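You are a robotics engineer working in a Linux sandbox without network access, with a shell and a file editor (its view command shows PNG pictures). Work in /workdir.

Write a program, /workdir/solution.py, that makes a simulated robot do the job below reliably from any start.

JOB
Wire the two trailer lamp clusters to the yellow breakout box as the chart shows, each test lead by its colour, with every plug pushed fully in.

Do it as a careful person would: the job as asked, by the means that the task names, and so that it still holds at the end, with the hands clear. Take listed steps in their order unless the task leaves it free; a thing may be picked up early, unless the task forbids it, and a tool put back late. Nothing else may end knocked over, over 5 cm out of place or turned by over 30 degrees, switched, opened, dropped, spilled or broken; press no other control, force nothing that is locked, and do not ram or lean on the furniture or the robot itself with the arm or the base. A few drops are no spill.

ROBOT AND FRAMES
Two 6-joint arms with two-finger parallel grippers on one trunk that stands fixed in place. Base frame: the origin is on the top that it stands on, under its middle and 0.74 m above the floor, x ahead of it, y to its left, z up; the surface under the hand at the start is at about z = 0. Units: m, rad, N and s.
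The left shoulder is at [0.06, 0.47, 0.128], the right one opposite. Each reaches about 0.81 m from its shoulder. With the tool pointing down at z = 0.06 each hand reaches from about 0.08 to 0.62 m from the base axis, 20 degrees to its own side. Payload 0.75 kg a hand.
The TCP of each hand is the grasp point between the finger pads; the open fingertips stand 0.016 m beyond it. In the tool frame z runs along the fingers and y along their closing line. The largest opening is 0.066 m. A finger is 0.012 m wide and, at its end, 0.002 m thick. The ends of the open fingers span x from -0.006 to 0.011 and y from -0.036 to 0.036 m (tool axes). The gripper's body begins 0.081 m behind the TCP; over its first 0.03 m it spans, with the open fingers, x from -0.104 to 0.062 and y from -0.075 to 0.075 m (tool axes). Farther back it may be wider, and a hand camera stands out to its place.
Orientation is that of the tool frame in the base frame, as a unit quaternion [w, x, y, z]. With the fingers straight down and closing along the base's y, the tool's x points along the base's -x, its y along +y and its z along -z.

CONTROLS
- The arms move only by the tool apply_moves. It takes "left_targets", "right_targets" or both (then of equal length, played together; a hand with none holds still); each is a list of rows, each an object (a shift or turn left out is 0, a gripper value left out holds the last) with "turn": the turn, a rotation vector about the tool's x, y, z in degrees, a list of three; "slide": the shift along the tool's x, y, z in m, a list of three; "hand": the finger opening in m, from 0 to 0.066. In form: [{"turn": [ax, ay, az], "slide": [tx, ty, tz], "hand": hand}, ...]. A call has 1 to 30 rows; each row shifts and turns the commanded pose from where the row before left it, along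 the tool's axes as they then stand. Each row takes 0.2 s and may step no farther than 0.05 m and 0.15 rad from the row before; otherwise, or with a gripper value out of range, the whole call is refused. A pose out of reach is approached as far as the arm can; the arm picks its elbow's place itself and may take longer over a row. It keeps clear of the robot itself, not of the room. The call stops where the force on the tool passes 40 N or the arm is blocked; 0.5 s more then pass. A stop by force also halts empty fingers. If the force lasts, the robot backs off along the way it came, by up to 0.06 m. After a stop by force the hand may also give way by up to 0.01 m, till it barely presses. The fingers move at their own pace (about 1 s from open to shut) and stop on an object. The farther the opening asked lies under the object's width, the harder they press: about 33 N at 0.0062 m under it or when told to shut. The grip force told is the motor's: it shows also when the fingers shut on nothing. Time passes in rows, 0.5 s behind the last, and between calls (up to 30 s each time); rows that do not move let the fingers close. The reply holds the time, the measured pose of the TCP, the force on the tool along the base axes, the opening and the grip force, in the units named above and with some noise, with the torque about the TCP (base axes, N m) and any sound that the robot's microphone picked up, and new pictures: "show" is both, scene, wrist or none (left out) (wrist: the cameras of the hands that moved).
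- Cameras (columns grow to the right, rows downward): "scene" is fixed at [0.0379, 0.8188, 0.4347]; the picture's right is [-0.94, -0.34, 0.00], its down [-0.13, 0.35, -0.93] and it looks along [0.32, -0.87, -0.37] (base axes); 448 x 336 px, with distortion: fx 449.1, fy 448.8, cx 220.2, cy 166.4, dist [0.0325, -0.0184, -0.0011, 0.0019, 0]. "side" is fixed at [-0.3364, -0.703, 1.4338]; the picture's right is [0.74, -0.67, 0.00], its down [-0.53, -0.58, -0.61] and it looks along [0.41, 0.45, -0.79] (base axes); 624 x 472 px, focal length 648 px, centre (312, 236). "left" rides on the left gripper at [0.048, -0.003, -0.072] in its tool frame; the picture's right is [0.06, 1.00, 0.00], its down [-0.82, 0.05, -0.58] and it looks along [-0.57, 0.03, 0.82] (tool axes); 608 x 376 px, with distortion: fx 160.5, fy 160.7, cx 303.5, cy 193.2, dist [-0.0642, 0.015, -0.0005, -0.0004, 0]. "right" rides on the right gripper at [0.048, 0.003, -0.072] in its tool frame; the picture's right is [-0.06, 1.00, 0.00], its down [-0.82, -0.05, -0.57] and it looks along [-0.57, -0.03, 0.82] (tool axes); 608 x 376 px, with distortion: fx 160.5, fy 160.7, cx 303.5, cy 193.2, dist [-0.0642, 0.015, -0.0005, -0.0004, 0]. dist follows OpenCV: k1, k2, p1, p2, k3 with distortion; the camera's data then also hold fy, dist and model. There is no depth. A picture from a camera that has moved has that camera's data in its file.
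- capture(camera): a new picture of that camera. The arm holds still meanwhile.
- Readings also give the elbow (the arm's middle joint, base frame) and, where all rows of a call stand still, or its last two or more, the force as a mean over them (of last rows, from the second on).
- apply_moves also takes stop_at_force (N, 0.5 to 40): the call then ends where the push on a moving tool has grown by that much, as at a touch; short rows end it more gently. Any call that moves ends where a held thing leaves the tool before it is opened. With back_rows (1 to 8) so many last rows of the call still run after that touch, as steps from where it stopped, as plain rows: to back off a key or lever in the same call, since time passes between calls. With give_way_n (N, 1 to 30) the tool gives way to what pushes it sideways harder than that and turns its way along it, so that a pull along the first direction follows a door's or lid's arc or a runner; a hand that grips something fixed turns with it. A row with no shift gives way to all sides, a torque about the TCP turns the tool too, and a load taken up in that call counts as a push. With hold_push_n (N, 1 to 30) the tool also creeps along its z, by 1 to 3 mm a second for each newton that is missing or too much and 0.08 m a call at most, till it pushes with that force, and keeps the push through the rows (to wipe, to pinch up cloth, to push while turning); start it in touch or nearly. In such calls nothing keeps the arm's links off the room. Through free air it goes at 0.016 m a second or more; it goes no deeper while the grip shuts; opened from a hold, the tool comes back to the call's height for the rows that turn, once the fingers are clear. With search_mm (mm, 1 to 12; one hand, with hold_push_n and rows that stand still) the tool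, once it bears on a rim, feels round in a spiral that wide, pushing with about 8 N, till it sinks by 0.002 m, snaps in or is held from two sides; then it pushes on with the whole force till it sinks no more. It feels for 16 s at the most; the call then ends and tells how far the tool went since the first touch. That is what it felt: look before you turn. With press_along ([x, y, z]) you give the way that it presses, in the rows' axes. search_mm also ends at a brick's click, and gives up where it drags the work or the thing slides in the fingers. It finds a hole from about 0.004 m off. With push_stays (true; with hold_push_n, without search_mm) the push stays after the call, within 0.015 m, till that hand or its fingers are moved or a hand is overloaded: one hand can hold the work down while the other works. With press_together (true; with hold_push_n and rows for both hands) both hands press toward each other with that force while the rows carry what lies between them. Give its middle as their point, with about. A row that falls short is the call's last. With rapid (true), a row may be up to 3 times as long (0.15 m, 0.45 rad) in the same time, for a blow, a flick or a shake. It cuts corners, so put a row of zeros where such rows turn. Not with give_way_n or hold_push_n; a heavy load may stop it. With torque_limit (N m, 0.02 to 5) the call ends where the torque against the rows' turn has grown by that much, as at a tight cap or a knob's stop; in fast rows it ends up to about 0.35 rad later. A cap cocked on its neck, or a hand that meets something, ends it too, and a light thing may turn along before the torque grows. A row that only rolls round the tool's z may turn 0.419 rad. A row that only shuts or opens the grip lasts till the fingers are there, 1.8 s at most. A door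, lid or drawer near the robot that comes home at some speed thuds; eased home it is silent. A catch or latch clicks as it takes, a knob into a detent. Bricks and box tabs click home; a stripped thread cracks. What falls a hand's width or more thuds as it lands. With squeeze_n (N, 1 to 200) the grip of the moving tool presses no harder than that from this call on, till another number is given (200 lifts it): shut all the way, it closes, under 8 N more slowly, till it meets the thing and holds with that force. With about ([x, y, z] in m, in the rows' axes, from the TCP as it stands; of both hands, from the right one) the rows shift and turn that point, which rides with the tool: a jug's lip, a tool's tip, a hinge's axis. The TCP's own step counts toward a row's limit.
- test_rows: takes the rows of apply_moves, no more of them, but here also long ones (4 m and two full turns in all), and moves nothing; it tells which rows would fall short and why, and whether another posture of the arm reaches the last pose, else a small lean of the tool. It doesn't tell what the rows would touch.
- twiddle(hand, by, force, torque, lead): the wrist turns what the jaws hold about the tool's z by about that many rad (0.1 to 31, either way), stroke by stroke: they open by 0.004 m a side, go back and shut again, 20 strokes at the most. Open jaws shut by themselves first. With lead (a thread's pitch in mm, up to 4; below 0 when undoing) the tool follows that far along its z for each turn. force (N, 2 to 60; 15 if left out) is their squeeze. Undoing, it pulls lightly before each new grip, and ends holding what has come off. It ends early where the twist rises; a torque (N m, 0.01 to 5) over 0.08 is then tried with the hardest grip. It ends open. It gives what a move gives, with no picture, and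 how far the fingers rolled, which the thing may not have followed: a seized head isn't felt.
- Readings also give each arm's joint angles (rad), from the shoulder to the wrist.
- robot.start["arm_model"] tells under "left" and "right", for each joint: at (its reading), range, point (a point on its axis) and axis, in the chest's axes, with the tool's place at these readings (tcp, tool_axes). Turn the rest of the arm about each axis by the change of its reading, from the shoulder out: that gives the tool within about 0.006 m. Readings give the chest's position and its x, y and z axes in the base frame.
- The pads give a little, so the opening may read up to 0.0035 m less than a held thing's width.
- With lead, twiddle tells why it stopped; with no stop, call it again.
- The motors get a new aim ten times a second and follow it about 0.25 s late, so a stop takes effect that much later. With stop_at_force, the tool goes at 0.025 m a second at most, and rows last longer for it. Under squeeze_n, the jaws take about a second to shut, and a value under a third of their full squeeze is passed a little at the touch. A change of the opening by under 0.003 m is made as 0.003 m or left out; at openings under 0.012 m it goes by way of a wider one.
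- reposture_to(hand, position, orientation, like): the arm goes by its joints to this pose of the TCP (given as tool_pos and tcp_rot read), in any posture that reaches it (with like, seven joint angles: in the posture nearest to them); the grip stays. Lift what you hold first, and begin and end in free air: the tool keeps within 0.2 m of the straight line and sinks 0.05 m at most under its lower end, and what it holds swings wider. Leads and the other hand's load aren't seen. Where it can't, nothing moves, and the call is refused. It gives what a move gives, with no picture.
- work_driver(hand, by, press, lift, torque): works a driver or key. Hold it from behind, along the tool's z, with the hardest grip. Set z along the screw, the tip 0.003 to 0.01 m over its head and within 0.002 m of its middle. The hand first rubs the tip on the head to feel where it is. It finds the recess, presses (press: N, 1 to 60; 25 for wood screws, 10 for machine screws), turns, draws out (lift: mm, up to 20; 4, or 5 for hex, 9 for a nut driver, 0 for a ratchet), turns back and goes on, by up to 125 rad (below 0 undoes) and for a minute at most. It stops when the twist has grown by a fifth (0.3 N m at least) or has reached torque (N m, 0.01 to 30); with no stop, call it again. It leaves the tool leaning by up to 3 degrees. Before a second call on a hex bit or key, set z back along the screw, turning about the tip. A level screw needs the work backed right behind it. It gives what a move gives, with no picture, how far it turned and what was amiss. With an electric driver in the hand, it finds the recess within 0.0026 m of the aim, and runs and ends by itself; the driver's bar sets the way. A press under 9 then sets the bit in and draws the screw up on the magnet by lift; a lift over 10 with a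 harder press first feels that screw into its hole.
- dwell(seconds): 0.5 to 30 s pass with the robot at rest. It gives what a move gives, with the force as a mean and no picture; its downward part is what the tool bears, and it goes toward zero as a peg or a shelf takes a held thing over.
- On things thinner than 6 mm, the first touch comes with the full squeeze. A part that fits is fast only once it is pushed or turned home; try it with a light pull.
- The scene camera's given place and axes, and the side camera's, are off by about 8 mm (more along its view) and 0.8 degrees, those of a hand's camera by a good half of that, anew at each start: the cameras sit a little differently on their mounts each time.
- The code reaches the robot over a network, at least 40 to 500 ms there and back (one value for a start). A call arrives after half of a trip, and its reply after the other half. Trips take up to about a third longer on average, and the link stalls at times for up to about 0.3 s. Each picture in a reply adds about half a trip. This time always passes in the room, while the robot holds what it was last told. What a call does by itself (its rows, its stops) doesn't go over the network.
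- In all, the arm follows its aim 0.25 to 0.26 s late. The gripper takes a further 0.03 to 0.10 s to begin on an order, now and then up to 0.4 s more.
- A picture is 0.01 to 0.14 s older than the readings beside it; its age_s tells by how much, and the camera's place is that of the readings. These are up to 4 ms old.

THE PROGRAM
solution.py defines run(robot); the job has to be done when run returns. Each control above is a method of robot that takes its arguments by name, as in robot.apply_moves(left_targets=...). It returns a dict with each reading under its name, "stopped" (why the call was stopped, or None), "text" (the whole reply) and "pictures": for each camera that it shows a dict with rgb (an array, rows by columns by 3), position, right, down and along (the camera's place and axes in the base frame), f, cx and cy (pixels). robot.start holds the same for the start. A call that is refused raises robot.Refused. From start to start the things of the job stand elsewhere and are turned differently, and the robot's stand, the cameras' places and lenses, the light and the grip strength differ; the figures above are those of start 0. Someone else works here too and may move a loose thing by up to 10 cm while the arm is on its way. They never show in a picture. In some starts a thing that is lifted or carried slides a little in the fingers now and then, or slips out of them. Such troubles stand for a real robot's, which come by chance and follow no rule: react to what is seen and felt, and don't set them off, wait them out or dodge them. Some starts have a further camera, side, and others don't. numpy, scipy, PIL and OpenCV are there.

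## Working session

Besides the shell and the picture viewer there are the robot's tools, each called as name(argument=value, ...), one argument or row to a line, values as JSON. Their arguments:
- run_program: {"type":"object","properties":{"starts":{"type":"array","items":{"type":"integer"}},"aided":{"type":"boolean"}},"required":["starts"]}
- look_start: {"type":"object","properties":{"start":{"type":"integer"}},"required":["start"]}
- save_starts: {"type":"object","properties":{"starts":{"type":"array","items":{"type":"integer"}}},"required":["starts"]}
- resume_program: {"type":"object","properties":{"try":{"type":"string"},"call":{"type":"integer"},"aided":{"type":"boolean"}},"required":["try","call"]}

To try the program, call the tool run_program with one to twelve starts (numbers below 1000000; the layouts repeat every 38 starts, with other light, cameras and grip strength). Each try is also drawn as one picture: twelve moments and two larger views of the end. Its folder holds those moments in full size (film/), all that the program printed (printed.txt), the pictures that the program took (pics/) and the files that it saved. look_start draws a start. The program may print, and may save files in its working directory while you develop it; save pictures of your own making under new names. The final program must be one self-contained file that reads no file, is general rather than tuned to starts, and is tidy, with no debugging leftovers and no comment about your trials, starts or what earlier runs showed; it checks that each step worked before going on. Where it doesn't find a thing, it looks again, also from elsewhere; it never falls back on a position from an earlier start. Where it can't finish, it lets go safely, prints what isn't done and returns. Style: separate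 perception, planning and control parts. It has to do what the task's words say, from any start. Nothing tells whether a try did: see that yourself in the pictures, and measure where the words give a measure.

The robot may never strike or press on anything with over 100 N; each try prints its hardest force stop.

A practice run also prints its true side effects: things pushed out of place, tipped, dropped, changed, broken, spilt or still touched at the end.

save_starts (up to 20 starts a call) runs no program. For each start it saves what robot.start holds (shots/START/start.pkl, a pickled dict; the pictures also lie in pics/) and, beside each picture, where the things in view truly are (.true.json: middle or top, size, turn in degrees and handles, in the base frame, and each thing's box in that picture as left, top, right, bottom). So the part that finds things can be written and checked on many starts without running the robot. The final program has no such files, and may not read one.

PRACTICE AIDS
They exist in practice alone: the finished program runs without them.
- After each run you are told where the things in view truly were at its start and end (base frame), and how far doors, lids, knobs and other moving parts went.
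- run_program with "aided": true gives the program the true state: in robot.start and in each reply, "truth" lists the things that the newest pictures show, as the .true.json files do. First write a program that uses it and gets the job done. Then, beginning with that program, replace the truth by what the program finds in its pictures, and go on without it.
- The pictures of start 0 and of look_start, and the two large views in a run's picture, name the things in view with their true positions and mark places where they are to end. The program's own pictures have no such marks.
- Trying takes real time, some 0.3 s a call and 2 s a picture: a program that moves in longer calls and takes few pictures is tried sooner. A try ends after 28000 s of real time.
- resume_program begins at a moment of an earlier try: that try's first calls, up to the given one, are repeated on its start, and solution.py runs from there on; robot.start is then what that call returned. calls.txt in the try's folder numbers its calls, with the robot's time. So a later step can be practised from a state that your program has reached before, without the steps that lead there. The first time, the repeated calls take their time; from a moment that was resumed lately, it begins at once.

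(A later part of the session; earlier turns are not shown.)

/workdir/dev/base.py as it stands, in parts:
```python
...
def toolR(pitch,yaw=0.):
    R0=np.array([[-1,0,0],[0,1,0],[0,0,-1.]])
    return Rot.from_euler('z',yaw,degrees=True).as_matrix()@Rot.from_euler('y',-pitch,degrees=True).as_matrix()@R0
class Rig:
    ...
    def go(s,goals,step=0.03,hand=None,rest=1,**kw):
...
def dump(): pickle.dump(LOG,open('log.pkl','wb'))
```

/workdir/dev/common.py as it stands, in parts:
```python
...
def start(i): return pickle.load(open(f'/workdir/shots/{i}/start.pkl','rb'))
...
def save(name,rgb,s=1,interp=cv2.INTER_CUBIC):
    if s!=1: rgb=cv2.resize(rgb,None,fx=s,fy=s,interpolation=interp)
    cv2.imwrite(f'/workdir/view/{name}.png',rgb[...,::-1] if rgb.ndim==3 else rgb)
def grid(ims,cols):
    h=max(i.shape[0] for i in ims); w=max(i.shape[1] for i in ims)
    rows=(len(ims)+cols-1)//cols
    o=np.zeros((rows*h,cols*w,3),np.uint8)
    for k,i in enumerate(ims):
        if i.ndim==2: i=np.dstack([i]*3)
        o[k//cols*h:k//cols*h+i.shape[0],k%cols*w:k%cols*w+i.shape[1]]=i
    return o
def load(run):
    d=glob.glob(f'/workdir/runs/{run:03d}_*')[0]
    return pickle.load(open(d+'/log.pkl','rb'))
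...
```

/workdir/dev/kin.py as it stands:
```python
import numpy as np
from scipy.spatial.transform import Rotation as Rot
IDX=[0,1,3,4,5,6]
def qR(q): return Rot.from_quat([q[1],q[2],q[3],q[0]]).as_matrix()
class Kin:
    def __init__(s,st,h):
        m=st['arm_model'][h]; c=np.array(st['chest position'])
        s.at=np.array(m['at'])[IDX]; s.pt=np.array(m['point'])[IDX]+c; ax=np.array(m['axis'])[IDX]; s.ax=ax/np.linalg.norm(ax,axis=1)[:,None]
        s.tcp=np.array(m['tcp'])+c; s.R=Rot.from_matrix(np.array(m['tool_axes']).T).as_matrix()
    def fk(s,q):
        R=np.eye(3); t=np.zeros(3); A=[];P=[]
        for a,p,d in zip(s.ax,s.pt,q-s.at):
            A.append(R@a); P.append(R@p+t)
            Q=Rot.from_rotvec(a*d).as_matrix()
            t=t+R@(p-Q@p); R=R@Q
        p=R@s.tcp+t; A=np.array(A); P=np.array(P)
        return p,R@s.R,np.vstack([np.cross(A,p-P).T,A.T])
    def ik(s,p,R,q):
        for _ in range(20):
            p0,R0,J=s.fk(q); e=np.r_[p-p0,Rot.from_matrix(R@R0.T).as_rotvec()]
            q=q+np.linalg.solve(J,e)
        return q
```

View /workdir/view/a.png

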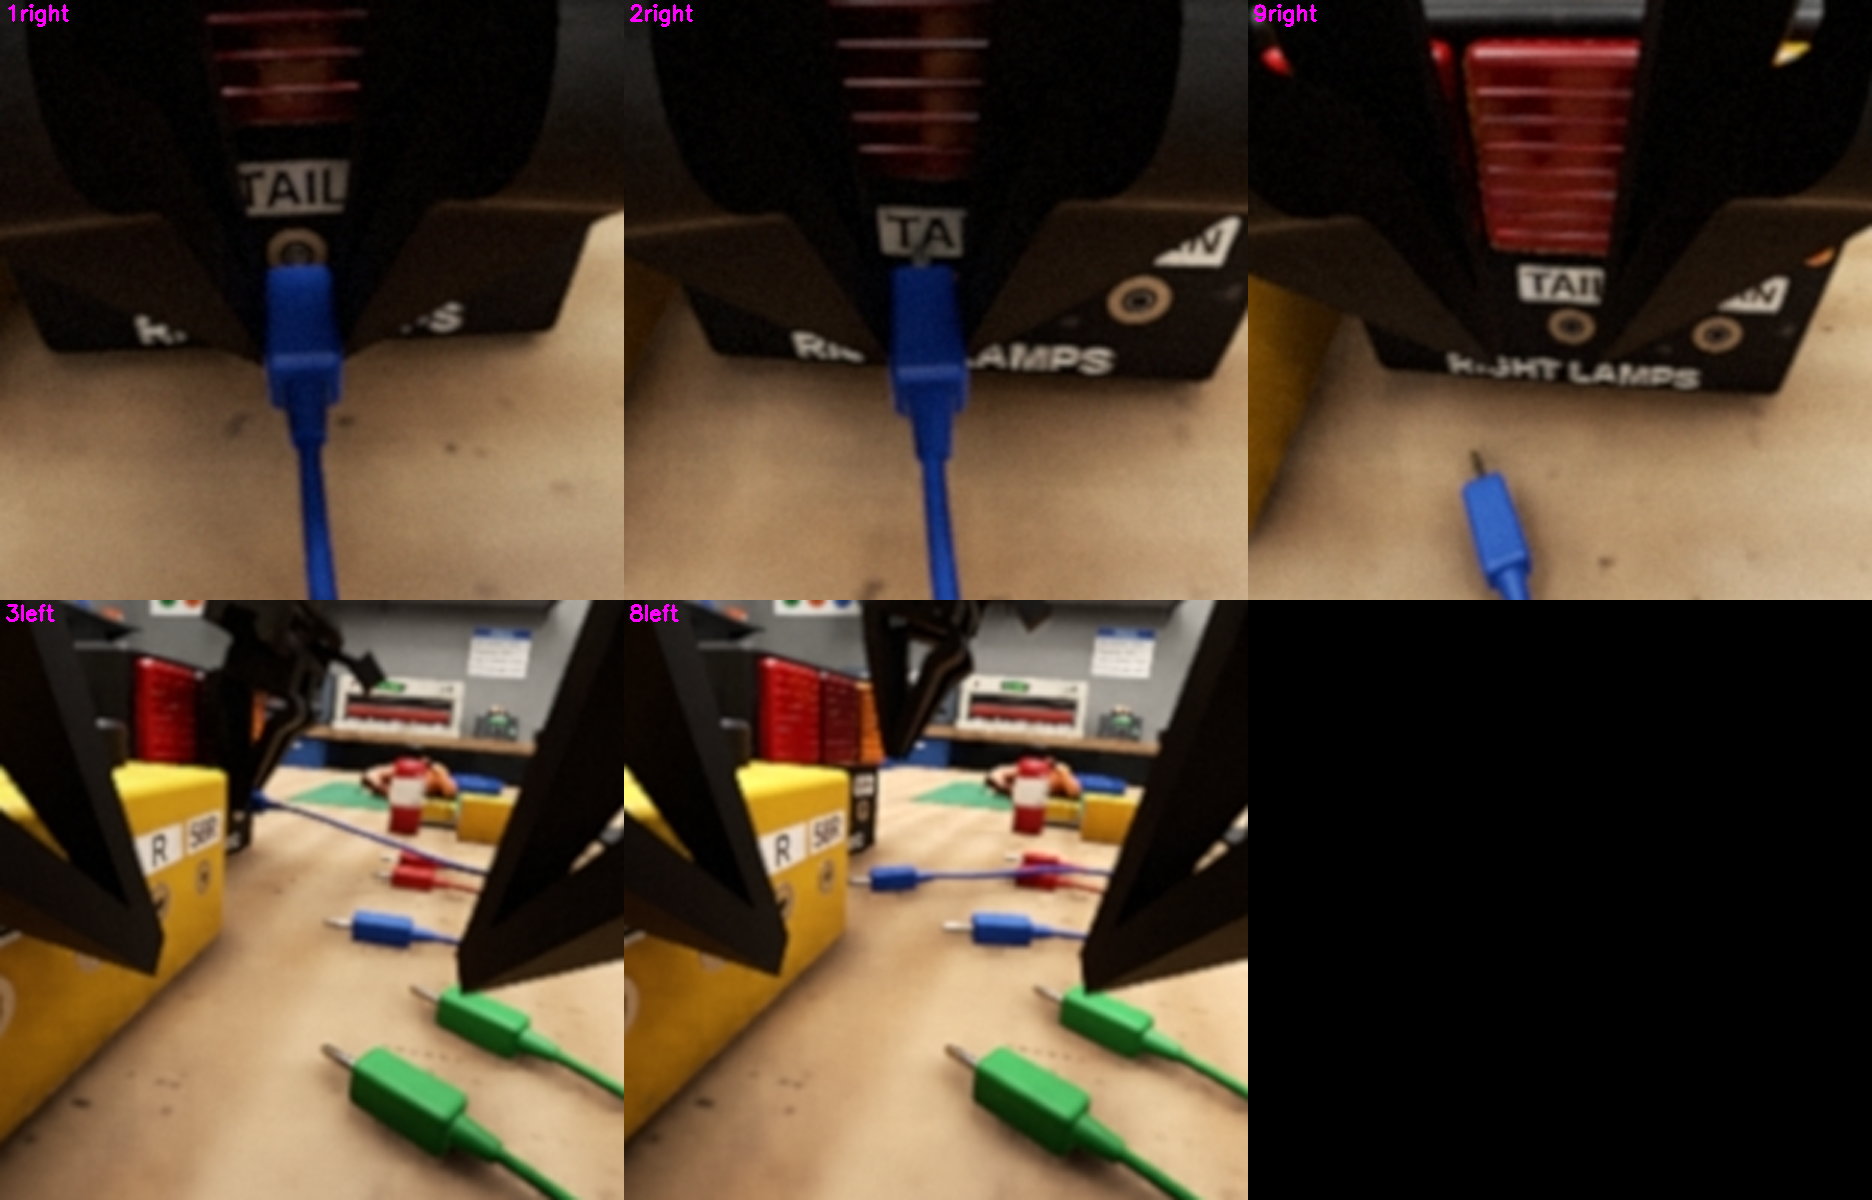

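View /workdir/runs/006_start0/film.png

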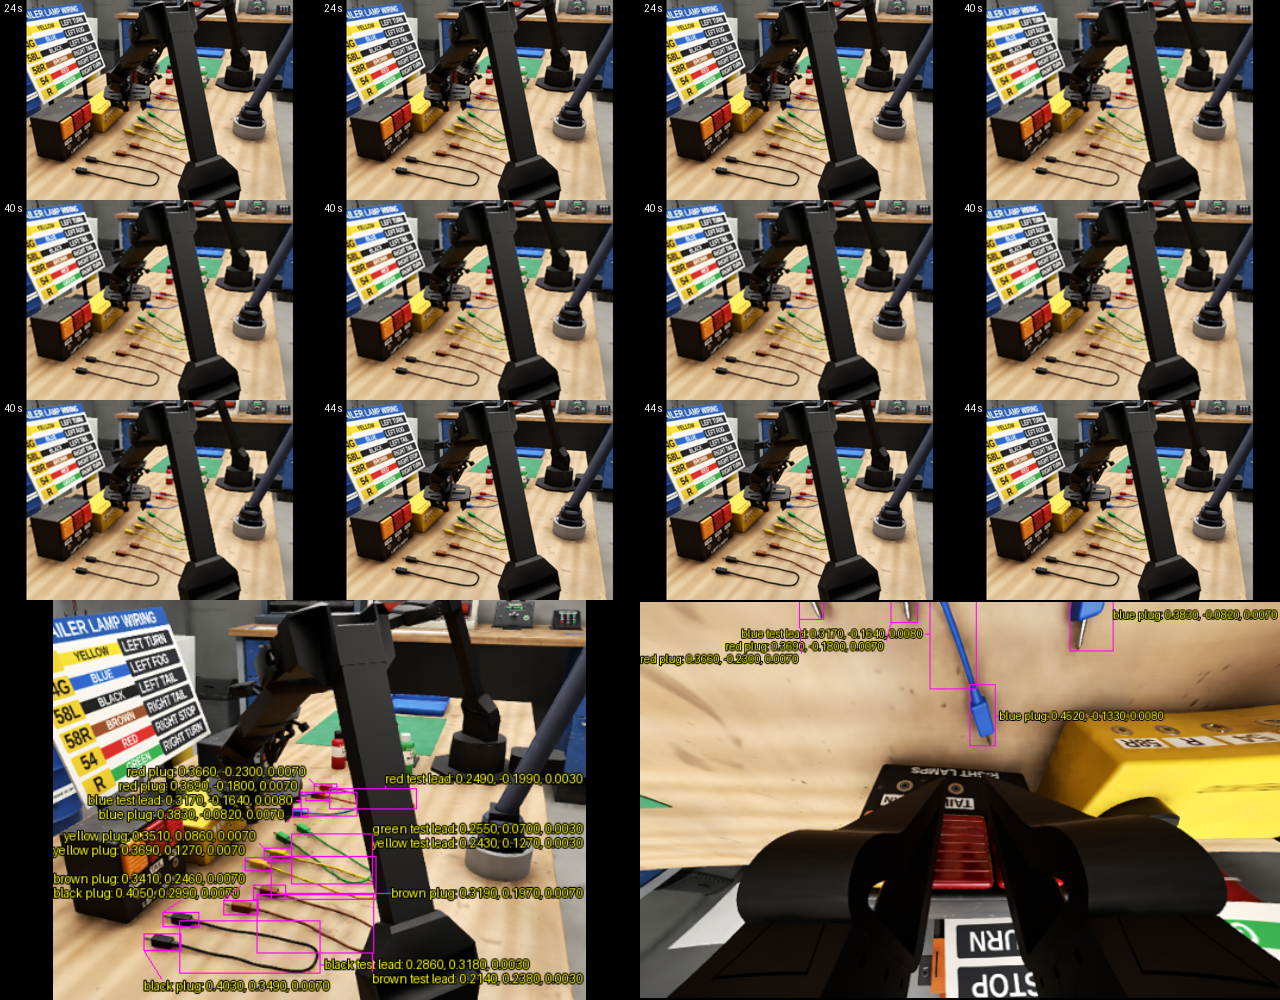

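```bash
cd /workdir/dev; cat > k.py <<'E'
from common import *
from kin import *
from scipy.optimize import least_squares
np.set_printoptions(precision=2,suppress=True,linewidth=200)
L0=load(4); L=L0[1:]+load(5)[1:]
h='right'
K=Kin(L0[0][2],h); D=[];W=[];JJ=[]
for i,e in enumerate(L):
    if e[0]!='apply_moves': continue
    r=e[2]; q=np.array(r[h+'_joint angles'])[IDX]; p,R,J=K.fk(q)
    pm,Rm=np.array(r[h+'_tool_pos']),qR(r[h+'_tcp_rot'])
    qm=K.ik(pm,Rm,q); qc=K.ik(*e[3][h],q)
    D.append(qc-qm); W.append(np.r_[r.get(h+'_mean force',r[h+'_force']),r[h+'_torque']]); JJ.append(J)
D=np.array(D);W=np.array(W)
for name,f in dict(pos=lambda J,t:np.linalg.lstsq(J[:3].T,t,rcond=None)[0],three=lambda J,t:np.linalg.solve(J[:3,:3].T,t[:3]),full=lambda J,t:np.linalg.solve(J.T,t)[:3]).items():
    r=least_squares(lambda x:np.r_[np.concatenate([-f(J,x[:6]*(d-x[6:]*1e-3))-w[:3] for J,d,w in zip(JJ,D,W)]),x[6:]/5,(x[:6]-80)/300],np.r_[[80]*6,[0]*6])
    print(name,r.x,np.std(r.fun))
A=np.c_[D,np.ones(len(D))]
T=np.array([-J.T@w for J,w in zip(JJ,W)])
print(np.linalg.lstsq(A,T,rcond=None)[0].T)
print(np.std(T-A@np.linalg.lstsq(A,T,rcond=None)[0],axis=0))
E
python3 k.py; python3 -c "
from common import *
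print(start(0)['arm_model']['right'])"
```

```text
pos [ 62.07 176.96 385.08  82.5  178.41  71.55  -1.57   1.76   1.38  -0.56  -5.55   0.01] 2.308612467946631
three [ 71.7  142.05 237.94  80.    80.    80.    -0.7    4.08   2.41   0.     0.     0.  ] 3.209484486968648
full [ 94.83 157.16 182.09  32.48  -0.4  -28.87   0.7   -4.63  -2.81  -0.14  -0.02  -0.42] 2.3866974248227573
[[ 100.83   42.96  -16.25  -32.66   -1.7   -41.56   -0.33]
 [ -78.94   53.66  123.85  104.43  -42.35   75.92    0.59]
 [-106.05 -141.31  274.79  186.53   42.83  136.63    1.49]
 [   8.49   -0.51   25.13   35.16    2.62   -2.8     0.17]
 [ -41.61 -124.66  130.53   83.4    56.34   62.77    0.81]
 [  -3.79    0.16   -6.18   10.39   -0.56    6.79    0.01]]
[0.25 0.41 0.77 0.1  0.37 0.03]
{'at': [0.91926, 0.36442, 0.0, 1.01962, 0.00035, 1.77308, 0.91455], 'range': [[-3.05433, 3.05433], [-1.81514, 1.22173], [0.0, 0.0], [0.03491, 3.10669], [-3.05433, 3.05433], [-1.8326, 2.19911], [-3.05433, 3.05433]], 'point': [[0.06, -0.47, -0.048], [0.06, -0.47, 0.0], [0.06, -0.47, 0.0], [0.1586, -0.3407, 0.2591], [0.2778, -0.1845, 0.2962], [0.3373, -0.1063, 0.3148], [0.3363, -0.1076, 0.2101]], 'axis': [[0.0, 0.0, 1.0], [-0.7952, 0.6064, 0.0], [0.0, 0.0, 0.0], [-0.7952, 0.6064, 0.0], [0.5959, 0.7813, 0.1857], [-0.7952, 0.6063, 0.0004], [-0.0098, -0.0121, -0.9999]], 'slides': [False, False, False, False, False, False, False], 'tcp': [0.3355, -0.1087, 0.1151], 'tool_axes': [[-1.0, -0.0039, 0.009], [-0.004, 0.9999, -0.0121], [-0.009, -0.0121, -0.9999]]}
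```

```bash
cd /workdir; python3 -c "
import PIL; from PIL import ImageFont, features
print(PIL.__version__, features.check('freetype2')); f=ImageFont.load_default(40); print(f, f.getname())"; fc-list 2>/dev/null | head; python3 -c "import matplotlib; print(matplotlib.__version__)"; python3 -c "import numba"; python3 -V
cat > dev/e5.py <<'E'
def run(robot):
    g=Rig(robot)
    try:
        park={'left':([0.25,0.42,0.2],toolR(10)),'right':([0.25,-0.36,0.22],toolR(10))}
        g.go(park,step=0.04,show='wrist')
        for h,ys in (('left',(0.32,0.22,0.12,0.02)),('right',(-0.18,-0.08,0.02,0.12))):
            for y in ys:
                g.go({h:([0.30,y,0.13],toolR(15))},show='wrist')
                g.go({h:([0.37,y,0.075],toolR(20))},show='wrist')
                g.go({h:([0.36,y-0.02,0.06],toolR(25,20))},show='wrist')
                g.go({h:([0.36,y+0.02,0.06],toolR(25,-20))},show='wrist')
                g.go({h:([0.33,y,0.05],toolR(20))},show='wrist')
            g.go({h:park[h]},step=0.04)
    finally: dump()
E
cat dev/base.py dev/e5.py > solution.py
```

```text
12.3.0 True
<PIL.ImageFont.FreeTypeFont object at 0x7fcb3454d7f0> ('Aileron', 'Regular')
Python 3.13.15
Traceback (most recent call last):
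  File "<string>", line 1, in <module>
    import matplotlib; print(matplotlib.__version__)
    ^^^^^^^^^^^^^^^^^
ModuleNotFoundError: No module named 'matplotlib'
Traceback (most recent call last):
  File "<string>", line 1, in <module>
    import numba
ModuleNotFoundError: No module named 'numba'
```

run_program(
  starts=[0,1,14,32],
  aided=true,
)

```text
start 0: the program ran to its end; ended at 75 s after 43 calls; force stops 0; side effects: none; picture: runs/007_start0/film.png
truly, at the start (base frame, m): yellow test lead middle [0.243, 0.127, 0.003]; yellow plug middle [0.369, 0.127, 0.007], turned -98.0 degrees; yellow plug middle [0.351, 0.086, 0.007], turned -97.0 degrees; blue test lead middle [0.259, -0.098, 0.003]; blue plug middle [0.38, -0.084, 0.007], turned -95.0 degrees; blue plug middle [0.375, -0.134, 0.007], turned -95.0 degrees; black test lead middle [0.286, 0.318, 0.003]; black plug middle [0.403, 0.349, 0.007], turned -87.0 degrees; black plug middle [0.405, 0.299, 0.007], turned -87.0 degrees; brown test lead middle [0.214, 0.238, 0.003]; brown plug middle [0.341, 0.246, 0.007], turned -87.0 degrees; brown plug middle [0.319, 0.197, 0.007], turned -94.0 degrees; red test lead middle [0.249, -0.199, 0.003]; red plug middle [0.369, -0.18, 0.007], turned -93.0 degrees; red plug middle [0.366, -0.23, 0.007], turned -93.0 degrees; green test lead middle [0.255, 0.07, 0.003]
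truly, at the end (base frame, m): yellow test lead middle [0.243, 0.127, 0.003]; yellow plug middle [0.369, 0.127, 0.007], turned -98.0 degrees; yellow plug middle [0.351, 0.086, 0.007], turned -97.0 degrees; blue test lead middle [0.259, -0.098, 0.003]; blue plug middle [0.38, -0.084, 0.007], turned -95.0 degrees; blue plug middle [0.375, -0.134, 0.007], turned -95.0 degrees; black test lead middle [0.286, 0.318, 0.003]; black plug middle [0.403, 0.349, 0.007], turned -87.0 degrees; black plug middle [0.405, 0.299, 0.007], turned -87.0 degrees; brown test lead middle [0.214, 0.238, 0.003]; brown plug middle [0.341, 0.246, 0.007], turned -87.0 degrees; brown plug middle [0.319, 0.197, 0.007], turned -94.0 degrees; red test lead middle [0.249, -0.199, 0.003]; red plug middle [0.369, -0.18, 0.007], turned -93.0 degrees; red plug middle [0.366, -0.23, 0.007], turned -93.0 degrees; green test lead middle [0.255, 0.07, 0.003]
8 -0.9  0.5] deg [ 0.1  0.2 -0.1] F [-6.6, -5.7, 1.4] w 0.066 None real 1.4
25 right t 44.1 cmd [ 0.36 -0.2   0.06] err mm [ 0.7  1.8 -2.1] deg [-0.2  0.2 -0.2] F [8.6, 10.5, -2.3] w 0.066 None real 1.4
26 right t 46.1 cmd [ 0.36 -0.16  0.06] err mm [ 0.2 -2.1  1.9] deg [ 0.3 -0.1  0.3] F [-5.9, -9.2, -0.6] w 0.066 None real 1.6
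27 right t 47.6 cmd [ 0.33 -0.18  0.05] err mm [ 0.8  1.7 -3.1] deg [-0.3 -0.  -0.1] F [7.1, 10.6, -3.8] w 0.066 None real 1.4
28 right t 49.4 cmd [ 0.3  -0.08  0.13] err mm [-0.8 -1.3  1.3] deg [-0.1 -0.3 -0.1] F [-5.4, -12.0, -2.8] w 0.066 None real 1.5
29 right t 50.9 cmd [ 0.37  -0.08   0.075] err mm [-3.1 -1.3  1.7] deg [-0.   0.2 -0.5] F [-8.0, -10.9, -0.9] w 0.066 None real 1.5
30 right t 52.3 cmd [ 0.36 -0.1   0.06] err mm [-2.3  1.7 -5.7] deg [-0.6  0.5 -0.4] F [8.4, 11.3, -2.5] w 0.066 None real 1.3
31 right t 54.4 cmd [ 0.36 -0.06  0.06] err mm [ 0.7 -1.6  2. ] deg [0.  0.  0.2] F [-6.1, -14.4, -0.4] w 0.066 None real 1.7
32 right t 55.9 cmd [ 0.33 -0.08  0.05] err mm [-0.6  1.  -5.7] deg [-0.8  0.1 -0. ] F [6.4, 14.7, -2.8] w 0.066 None real 1.4
33 right t 57.7 cmd [0.3  0.02 0.13] err mm [-2.9 -1.2  0.1] deg [-0.1 -0.4 -0.1] F [-6.5, -18.1, -4.7] w 0.066 None real 1.6
34 right t 59.2 cmd [0.37  0.02  0.075] err mm [-2.3 -2.3  1.4] deg [-0.3  0.4 -0.2] F [-9.7, -17.2, -0.9] w 0.066 None real 1.5
35 right t 60.6 cmd [0.36 0.   0.06] err mm [ -2.4   0.5 -10.2] deg [-0.9  0.6 -0.5] F [8.7, 16.8, -2.7] w 0.066 None real 1.4
36 right t 62.7 cmd [0.36 0.04 0.06] err mm [ 1.6 -0.4  2.1] deg [-0.1 -0.2  0.2] F [-9.6, -24.3, -1.6] w 0.066 None real 1.7
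37 right t 64.2 cmd [0.33 0.02 0.05] err mm [  0.5  -2.4 -10.6] deg [-1.3 -0.  -0.4] F [8.9, 20.7, -2.5] w 0.066 None real 1.4
38 right t 65.7 cmd [0.3  0.12 0.13] err mm [ 13.  -40.9 -30.3] deg [-0.3 -2.2 -0.2] F [-1.5, -6.4, 2.0] w 0.066 None real 1.4
39 right t 66.8 cmd [0.37  0.12  0.075] err mm [-25.3 -42.5   3.1] deg [ 0.   0.8 -0.2] F [-1.5, -3.5, 4.6] w 0.066 None real 1.2
40 right t 68.3 cmd [0.36 0.1  0.06] err mm [-25.4 -42.1 -14.2] deg [-1.1  1.2 -0.6] F [9.8, 23.7, -3.0] w 0.066 None real 1.3
41 right t 70.0 cmd [0.36 0.14 0.06] err mm [-25.6 -56.9  -5.2] deg [-0.1  0.9 14.2] F [4.2, 11.9, 1.3] w 0.066 None real 1.4
42 right t 71.5 cmd [0.33 0.12 0.05] err mm [-22.6 -64.  -14. ] deg [-1.3  1.1 14. ] F [8.6, 22.9, -1.5] w 0.066 None real 1.5
43 right t 74.9 cmd [ 0.25 -0.36  0.22] err mm [100.3 -67.8  -8. ] deg [ 1.   1.7 13.9] F [1.1, 0.5, -5.9] w 0.066 None real 1.9

start 1: the program ran to its end; ended at 82 s after 43 calls; force stops 0; side effects: none; picture: runs/007_start1/film.png
truly, at the start (base frame, m): yellow test lead middle [0.231, 0.074, 0.003]; yellow plug middle [0.339, 0.128, 0.007], turned -75.0 degrees; yellow plug middle [0.353, 0.08, 0.007], turned -75.0 degrees; blue test lead middle [0.195, -0.004, 0.003]; blue plug middle [0.316, -0.008, 0.007], turned -102.0 degrees; blue plug middle [0.305, -0.056, 0.007], turned -104.0 degrees; black test lead middle [0.201, 0.308, 0.003]; black plug middle [0.322, 0.303, 0.007], turned -104.0 degrees; black plug middle [0.31, 0.255, 0.007], turned -104.0 degrees; brown test lead middle [0.273, 0.201, 0.003]; brown plug middle [0.39, 0.235, 0.007], turned -86.0 degrees; brown plug middle [0.394, 0.185, 0.007], turned -86.0 degrees; red test lead middle [0.25, -0.18, 0.003];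 red plug middle [0.37, -0.198, 0.007], turned -110.0 degrees; red plug middle [0.353, -0.245, 0.007], turned -110.0 degrees; green test lead middle [0.275, -0.009, 0.003]
truly, at the end (base frame, m): yellow test lead middle [0.231, 0.074, 0.003]; yellow plug middle [0.339, 0.128, 0.007], turned -75.0 degrees; yellow plug middle [0.353, 0.08, 0.007], turned -75.0 degrees; blue test lead middle [0.195, -0.004, 0.003]; blue plug middle [0.316, -0.008, 0.007], turned -102.0 degrees; blue plug middle [0.305, -0.056, 0.007], turned -104.0 degrees; black test lead middle [0.201, 0.308, 0.003]; black plug middle [0.322, 0.303, 0.007], turned -104.0 degrees; black plug middle [0.31, 0.255, 0.007], turned -104.0 degrees; brown test lead middle [0.273, 0.201, 0.003]; brown plug middle [0.39, 0.235, 0.007], turned -86.0 degrees; brown plug middle [0.394, 0.185, 0.007], turned -86.0 degrees; red test lead middle [0.25, -0.18, 0.003]; red plug middle [0.37, -0.198, 0.007], turned -110.0 degrees; red plug middle [0.353, -0.245, 0.007], turned -110.0 degrees; green test lead middle [0.275, -0.009, 0.003]
 [ 0.2  0.3 -0.2] F [-6.4, -7.5, -0.2] w 0.0659 None real 1.4
25 right t 47.7 cmd [ 0.36 -0.2   0.06] err mm [-0.7  0.6 -2.3] deg [ 0.   0.5 -0.3] F [9.0, 9.6, -3.0] w 0.0659 None real 1.5
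26 right t 50.0 cmd [ 0.36 -0.16  0.06] err mm [-0.3 -1.5  1.8] deg [0.3 0.1 0.2] F [-5.9, -10.5, -1.1] w 0.0659 None real 1.8
27 right t 51.6 cmd [ 0.33 -0.18  0.05] err mm [-0.6  1.  -3.3] deg [-0.2  0.3 -0. ] F [7.4, 10.2, -2.4] w 0.0659 None real 1.4
28 right t 53.6 cmd [ 0.3  -0.08  0.13] err mm [-0.1 -2.8  2.1] deg [ 0.2 -0.1  0. ] F [-6.1, -11.4, -2.3] w 0.0659 None real 1.9
29 right t 55.2 cmd [ 0.37  -0.08   0.075] err mm [-3.1 -3.1  1.3] deg [-0.3  0.2 -0.2] F [-7.6, -9.6, 0.6] w 0.0659 None real 1.6
30 right t 56.8 cmd [ 0.36 -0.1   0.06] err mm [-1.3  0.3 -5.5] deg [-0.4  0.4 -0.5] F [7.0, 12.7, -2.8] w 0.0659 None real 1.7
31 right t 59.1 cmd [ 0.36 -0.06  0.06] err mm [-0.5 -2.4  1.4] deg [0.1 0.  0.3] F [-6.3, -13.7, -1.0] w 0.0659 None real 2.0
32 right t 60.7 cmd [ 0.33 -0.08  0.05] err mm [-0.2  1.  -5.4] deg [-0.6  0.1 -0.5] F [6.5, 13.4, -2.1] w 0.0659 None real 1.6
33 right t 62.7 cmd [0.3  0.02 0.13] err mm [-0.2 -1.6  2.9] deg [-0.1 -0.3 -0. ] F [-7.3, -18.6, -3.9] w 0.0659 None real 1.8
34 right t 64.4 cmd [0.37  0.02  0.075] err mm [-1.  -2.2  1.9] deg [-0.3  0.4 -0.1] F [-8.3, -16.0, -0.1] w 0.0659 None real 1.5
35 right t 66.0 cmd [0.36 0.   0.06] err mm [-1.3 -0.1 -9.8] deg [-1.1  0.6 -0.5] F [8.3, 17.5, -3.7] w 0.0659 None real 1.5
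36 right t 68.3 cmd [0.36 0.04 0.06] err mm [-0.3  0.   1.5] deg [-0.1 -0.1  0.3] F [-10.6, -25.1, -2.1] w 0.0659 None real 1.9
37 right t 69.9 cmd [0.33 0.02 0.05] err mm [ -0.6  -1.3 -10.8] deg [-1.2  0.2 -0.3] F [9.1, 21.5, -2.4] w 0.0659 None real 1.5
38 right t 71.8 cmd [0.3  0.12 0.13] err mm [ 12.9 -40.4 -28.7] deg [ 0.  -2.4 -0.3] F [-1.8, -5.4, 0.7] w 0.0659 None real 1.7
39 right t 73.0 cmd [0.37  0.12  0.075] err mm [-17.5 -43.1  -2.9] deg [ 0.2  0.4 -0.2] F [-0.9, -2.3, 4.4] w 0.0659 None real 1.2
40 right t 74.7 cmd [0.36 0.1  0.06] err mm [-19.2 -44.5 -19.2] deg [-1.3  0.7 -0.6] F [8.7, 23.3, -2.2] w 0.0659 None real 1.8
41 right t 76.6 cmd [0.36 0.14 0.06] err mm [-18.3 -57.   -5.6] deg [ 0.2  0.1 13.5] F [-4.1, -11.7, 1.2] w 0.0659 None real 1.6
42 right t 78.3 cmd [0.33 0.12 0.05] err mm [-16.8 -64.9 -20.2] deg [-1.1  0.6 13.3] F [8.3, 24.2, -3.0] w 0.0659 None real 1.7
43 right t 82.0 cmd [ 0.25 -0.36  0.22] err mm [ 96.4 -70.2 -17.6] deg [ 1.1  0.6 13.4] F [0.6, 0.2, -6.5] w 0.0659 None real 1.9

start 14: the program ran to its end; ended at 83 s after 43 calls; force stops 0; side effects: none; picture: runs/007_start14/film.png
truly, at the start (base frame, m): yellow test lead middle [0.275, 0.15, 0.003]; yellow plug middle [0.392, 0.183, 0.007], turned -86.0 degrees; yellow plug middle [0.396, 0.133, 0.007], turned -86.0 degrees; blue test lead middle [0.225, -0.06, 0.003]; blue plug middle [0.343, -0.033, 0.007], turned -89.0 degrees; blue plug middle [0.344, -0.083, 0.007], turned -89.0 degrees; black test lead middle [0.265, 0.351, 0.003]; black plug middle [0.377, 0.396, 0.007], turned -80.0 degrees; black plug middle [0.386, 0.347, 0.007], turned -80.0 degrees; brown test lead middle [0.25, 0.235, 0.003]; brown plug middle [0.362, 0.282,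 0.007], turned -79.0 degrees; brown plug middle [0.371, 0.233, 0.007], turned -79.0 degrees; red test lead middle [0.28, -0.175, 0.003]; red plug middle [0.402, -0.169, 0.007], turned -99.0 degrees; red plug middle [0.394, -0.218, 0.007], turned -99.0 degrees; green test lead middle [0.261, 0.033, 0.003]
truly, at the end (base frame, m): yellow test lead middle [0.275, 0.15, 0.003]; yellow plug middle [0.392, 0.183, 0.007], turned -86.0 degrees; yellow plug middle [0.396, 0.133, 0.007], turned -86.0 degrees; blue test lead middle [0.225, -0.06, 0.003]; blue plug middle [0.343, -0.033, 0.007], turned -89.0 degrees; blue plug middle [0.344, -0.083, 0.007], turned -89.0 degrees; black test lead middle [0.265, 0.351, 0.003]; black plug middle [0.377, 0.396, 0.007], turned -80.0 degrees; black plug middle [0.386, 0.347, 0.007], turned -80.0 degrees; brown test lead middle [0.25, 0.235, 0.003]; brown plug middle [0.362, 0.282, 0.007], turned -79.0 degrees; brown plug middle [0.371, 0.233, 0.007], turned -79.0 degrees; red test lead middle [0.28, -0.175, 0.003]; red plug middle [0.402, -0.169, 0.007], turned -99.0 degrees; red plug middle [0.394, -0.218, 0.007], turned -99.0 degrees; green test lead middle [0.261, 0.033, 0.003]
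2.2  2.1] deg [ 0.4  0.5 -0.3] F [-7.0, -8.0, 1.6] w 0.066 None real 1.7
25 right t 48.3 cmd [ 0.36 -0.2   0.06] err mm [ 0.1  1.  -2.7] deg [-0.2  0.5 -0.2] F [8.8, 9.5, -2.6] w 0.066 None real 1.5
26 right t 50.5 cmd [ 0.36 -0.16  0.06] err mm [-0.7 -2.2  2.4] deg [ 0.4 -0.3  0. ] F [-6.1, -10.7, -0.6] w 0.066 None real 1.7
27 right t 52.2 cmd [ 0.33 -0.18  0.05] err mm [-0.7  1.1 -2.3] deg [-0.1 -0.  -0.4] F [7.3, 11.4, -3.6] w 0.066 None real 1.5
28 right t 54.2 cmd [ 0.3  -0.08  0.13] err mm [-1.6 -2.6  3.6] deg [ 0.2 -0.4 -0.1] F [-5.0, -12.2, -2.8] w 0.066 None real 1.6
29 right t 55.9 cmd [ 0.37  -0.08   0.075] err mm [-2.6 -2.7  1.1] deg [-0.2  0.2 -0.4] F [-6.9, -11.3, 1.5] w 0.066 None real 1.3
30 right t 57.5 cmd [ 0.36 -0.1   0.06] err mm [-1.6  0.  -5.9] deg [-0.4  0.4 -0.3] F [7.1, 12.9, -3.0] w 0.066 None real 1.5
31 right t 59.7 cmd [ 0.36 -0.06  0.06] err mm [ 0.4 -2.4  2.8] deg [ 0.2 -0.2  0.4] F [-6.4, -14.8, -1.2] w 0.066 None real 1.9
32 right t 61.4 cmd [ 0.33 -0.08  0.05] err mm [-0.8 -0.3 -5.2] deg [-0.9  0.1 -0. ] F [7.0, 14.2, -3.9] w 0.066 None real 1.6
33 right t 63.4 cmd [0.3  0.02 0.13] err mm [-2.  -2.4  2.2] deg [ 0.2 -0.4  0. ] F [-6.9, -18.7, -4.1] w 0.066 None real 1.8
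34 right t 65.0 cmd [0.37  0.02  0.075] err mm [-3.2 -2.6  3. ] deg [-0.   0.2 -0.5] F [-7.6, -17.3, -0.4] w 0.066 None real 1.4
35 right t 66.7 cmd [0.36 0.   0.06] err mm [-2.5 -0.6 -9.9] deg [-1.1  0.6 -0.3] F [8.5, 19.0, -3.4] w 0.066 None real 1.5
36 right t 68.9 cmd [0.36 0.04 0.06] err mm [-0.5 -0.5  1.9] deg [ 0.2 -0.3 -0.2] F [-9.5, -24.5, -2.1] w 0.066 None real 2.0
37 right t 70.5 cmd [0.33 0.02 0.05] err mm [ -0.7  -1.4 -11. ] deg [-1.2  0.2 -0.6] F [9.0, 22.6, -3.4] w 0.066 None real 1.5
38 right t 72.3 cmd [0.3  0.12 0.13] err mm [ 14.  -40.8 -29.7] deg [ 0.1 -2.2 -0.5] F [-4.1, -11.9, 0.3] w 0.066 None real 1.7
39 right t 73.5 cmd [0.37  0.12  0.075] err mm [-27.  -43.1   2.5] deg [-0.2  1.  -0.3] F [-2.2, -4.8, 2.9] w 0.066 None real 1.4
40 right t 75.2 cmd [0.36 0.1  0.06] err mm [-26.9 -43.5 -13.1] deg [-1.1  1.2 -0.5] F [8.5, 22.2, -1.7] w 0.066 None real 1.4
41 right t 77.1 cmd [0.36 0.14 0.06] err mm [-26.1 -57.    1.6] deg [ 0.2  0.8 13.8] F [-4.3, -14.2, -0.5] w 0.066 None real 1.5
42 right t 78.8 cmd [0.33 0.12 0.05] err mm [-23.4 -65.9 -12. ] deg [-1.   1.  13.5] F [8.2, 24.1, -2.6] w 0.066 None real 1.4
43 right t 82.4 cmd [ 0.25 -0.36  0.22] err mm [ 93.2 -69.3  -9.2] deg [ 0.9  1.7 13.8] F [2.4, 1.0, -6.7] w 0.066 None real 1.9

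start 32: the program ran to its end; ended at 78 s after 43 calls; force stops 0; side effects: none; picture: runs/007_start32/film.png
truly, at the start (base frame, m): yellow test lead middle [0.192, 0.211, 0.003]; yellow plug middle [0.313, 0.221, 0.007], turned -97.0 degrees; yellow plug middle [0.306, 0.171, 0.007], turned -97.0 degrees; blue test lead middle [0.151, -0.007, 0.003]; blue plug middle [0.267, 0.03, 0.007], turned -84.0 degrees; blue plug middle [0.272, -0.02, 0.007], turned -84.0 degrees; black test lead middle [0.246, 0.494, 0.003]; black plug middle [0.355, 0.443, 0.007], turned -127.0 degrees; black plug middle [0.325, 0.403, 0.007], turned -127.0 degrees; brown test lead middle [0.215, 0.31, 0.003]; brown plug middle [0.332, 0.34, 0.007], turned -88.0 degrees; brown plug middle [0.334, 0.29, 0.007], turned -88.0 degrees; red test lead middle [0.115, -0.099, 0.003]; red plug middle [0.229, -0.057, 0.007], turned -82.0 degrees; red plug middle [0.236, -0.107, 0.007], turned -82.0 degrees; green test lead middle [0.237, 0.108, 0.003]
truly, at the end (base frame, m): yellow test lead middle [0.192, 0.211, 0.003]; yellow plug middle [0.313, 0.221, 0.007], turned -97.0 degrees; yellow plug middle [0.306, 0.171, 0.007], turned -97.0 degrees; blue test lead middle [0.151, -0.007, 0.003]; blue plug middle [0.267, 0.03, 0.007], turned -84.0 degrees; blue plug middle [0.272, -0.02, 0.007], turned -84.0 degrees; black test lead middle [0.246, 0.494, 0.003]; black plug middle [0.355, 0.443, 0.007], turned -127.0 degrees; black plug middle [0.325, 0.403, 0.007], turned -127.0 degrees; brown test lead middle [0.215, 0.31, 0.003]; brown plug middle [0.332, 0.34, 0.007], turned -88.0 degrees; brown plug middle [0.334, 0.29, 0.007], turned -88.0 degrees; red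 test lead middle [0.115, -0.099, 0.003]; red plug middle [0.229, -0.057, 0.007], turned -82.0 degrees; red plug middle [0.236, -0.107, 0.007], turned -82.0 degrees; green test lead middle [0.237, 0.108, 0.003]
-2. ] deg [-1.   0.1 -0.1] F [-6.1, -8.0, 1.0] w 0.066 None real 1.6
25 right t 45.2 cmd [ 0.36 -0.2   0.06] err mm [ 1.7 -0.7 -5. ] deg [-1.1  0.1 -0.1] F [7.7, 8.7, -2.7] w 0.066 None real 1.5
26 right t 47.3 cmd [ 0.36 -0.16  0.06] err mm [ 1.7 -4.6 -1.5] deg [-0.7 -0.2  0. ] F [-5.7, -9.8, -0.5] w 0.066 None real 1.8
27 right t 48.9 cmd [ 0.33 -0.18  0.05] err mm [ 1.2 -1.1 -5.3] deg [-1.5 -0.1 -0.3] F [6.4, 10.1, -3.2] w 0.066 None real 1.6
28 right t 50.8 cmd [ 0.3  -0.08  0.13] err mm [ 0.  -3.8 -2.6] deg [-0.8 -0.5  0. ] F [-5.7, -11.7, -2.4] w 0.066 None real 1.7
29 right t 52.3 cmd [ 0.37  -0.08   0.075] err mm [-1.6 -3.9 -3.1] deg [-0.9 -0.  -0.2] F [-3.7, -6.4, 0.8] w 0.066 None real 1.4
30 right t 53.9 cmd [ 0.36 -0.1   0.06] err mm [ -0.2  -1.9 -10.9] deg [-1.6  0.1 -0.4] F [6.8, 12.7, -3.4] w 0.066 None real 1.5
31 right t 56.0 cmd [ 0.36 -0.06  0.06] err mm [ 1.4 -3.9 -3.6] deg [-0.6 -0.3  0.3] F [-6.6, -13.5, -0.7] w 0.066 None real 2.0
32 right t 57.5 cmd [ 0.33 -0.08  0.05] err mm [  0.3  -2.4 -10.9] deg [-1.6 -0.2 -0.1] F [6.5, 13.0, -3.6] w 0.066 None real 1.5
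33 right t 59.5 cmd [0.3  0.02 0.13] err mm [ 1.1 -3.  -3.6] deg [-1.1 -0.5 -0.1] F [-6.9, -18.2, -4.4] w 0.066 None real 2.0
34 right t 61.0 cmd [0.37  0.02  0.075] err mm [-0.8 -3.9 -4.4] deg [-1.1  0.2 -0.2] F [-8.3, -15.9, 0.2] w 0.066 None real 1.6
35 right t 62.5 cmd [0.36 0.   0.06] err mm [ -1.3  -2.5 -15.7] deg [-1.9  0.2 -0.3] F [8.2, 16.8, -3.4] w 0.066 None real 1.5
36 right t 64.6 cmd [0.36 0.04 0.06] err mm [ 1.7 -3.5 -5.5] deg [-1.1 -0.4  0.1] F [-8.8, -24.4, -2.1] w 0.066 None real 1.9
37 right t 66.3 cmd [0.33 0.02 0.05] err mm [  0.8  -4.2 -18.4] deg [-2.1  0.1 -0.2] F [7.7, 20.7, -2.9] w 0.066 None real 1.5
38 right t 67.9 cmd [0.3  0.12 0.13] err mm [ 12.6 -41.8 -35.8] deg [-1.3 -2.4 -0.2] F [-2.5, -6.6, 0.6] w 0.066 None real 1.5
39 right t 69.0 cmd [0.37  0.12  0.075] err mm [-34.3 -43.    3.2] deg [-0.8  1.2 -0.3] F [-1.3, -1.8, 3.7] w 0.066 None real 1.4
40 right t 70.6 cmd [0.36 0.1  0.06] err mm [-34.2 -44.7 -12.7] deg [-2.1  1.7 -0.3] F [8.4, 22.1, -2.4] w 0.066 None real 1.8
41 right t 72.4 cmd [0.36 0.14 0.06] err mm [-36.  -57.7  -0.7] deg [-0.8  1.4 13.5] F [-4.1, -12.1, 1.5] w 0.066 None real 1.7
42 right t 74.0 cmd [0.33 0.12 0.05] err mm [-32.3 -66.9 -12.6] deg [-2.1  1.7 13. ] F [7.5, 23.2, -2.6] w 0.066 None real 1.6
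43 right t 77.5 cmd [ 0.25 -0.36  0.22] err mm [ 84.8 -67.7   0.8] deg [-0.   2.  13.4] F [0.1, 1.6, -6.3] w 0.066 None real 1.8
```

```bash
ls /workdir/runs
```

```text
003_start0
004_start0
005_start0
006_start0
007_start0
007_start1
007_start14
007_start32
```

```bash
cd /workdir/dev; python3 -c "
from common import *
ims=[]
for r,i,h in [(3,3,'right'),(3,3,'left'),(4,6,'right'),(3,5,'right'),(3,5,'left'),(3,4,'left')]:
    L=load(r); im=L[i][2]['pictures'][h]['rgb'][::-1,::-1][:260]
    im=(255*(im/255.)**0.45).astype(np.uint8); im=cv2.resize(im,None,fx=1.5,fy=1.5,interpolation=cv2.INTER_CUBIC)
    for u in range(0,608,50): cv2.putText(im,str(u),(int(u*1.5),385),0,.4,(255,0,255)); cv2.line(im,(int(u*1.5),370),(int(u*1.5),390),(255,0,255))
    for v in range(0,260,50): cv2.putText(im,str(v),(12,int(v*1.5)),0,.4,(255,0,255)); cv2.line(im,(0,int(v*1.5)),(10,int(v*1.5)),(255,0,255))
    ims.append(im)
save('a',grid(ims,2))
"
```

```text
(no output)
```

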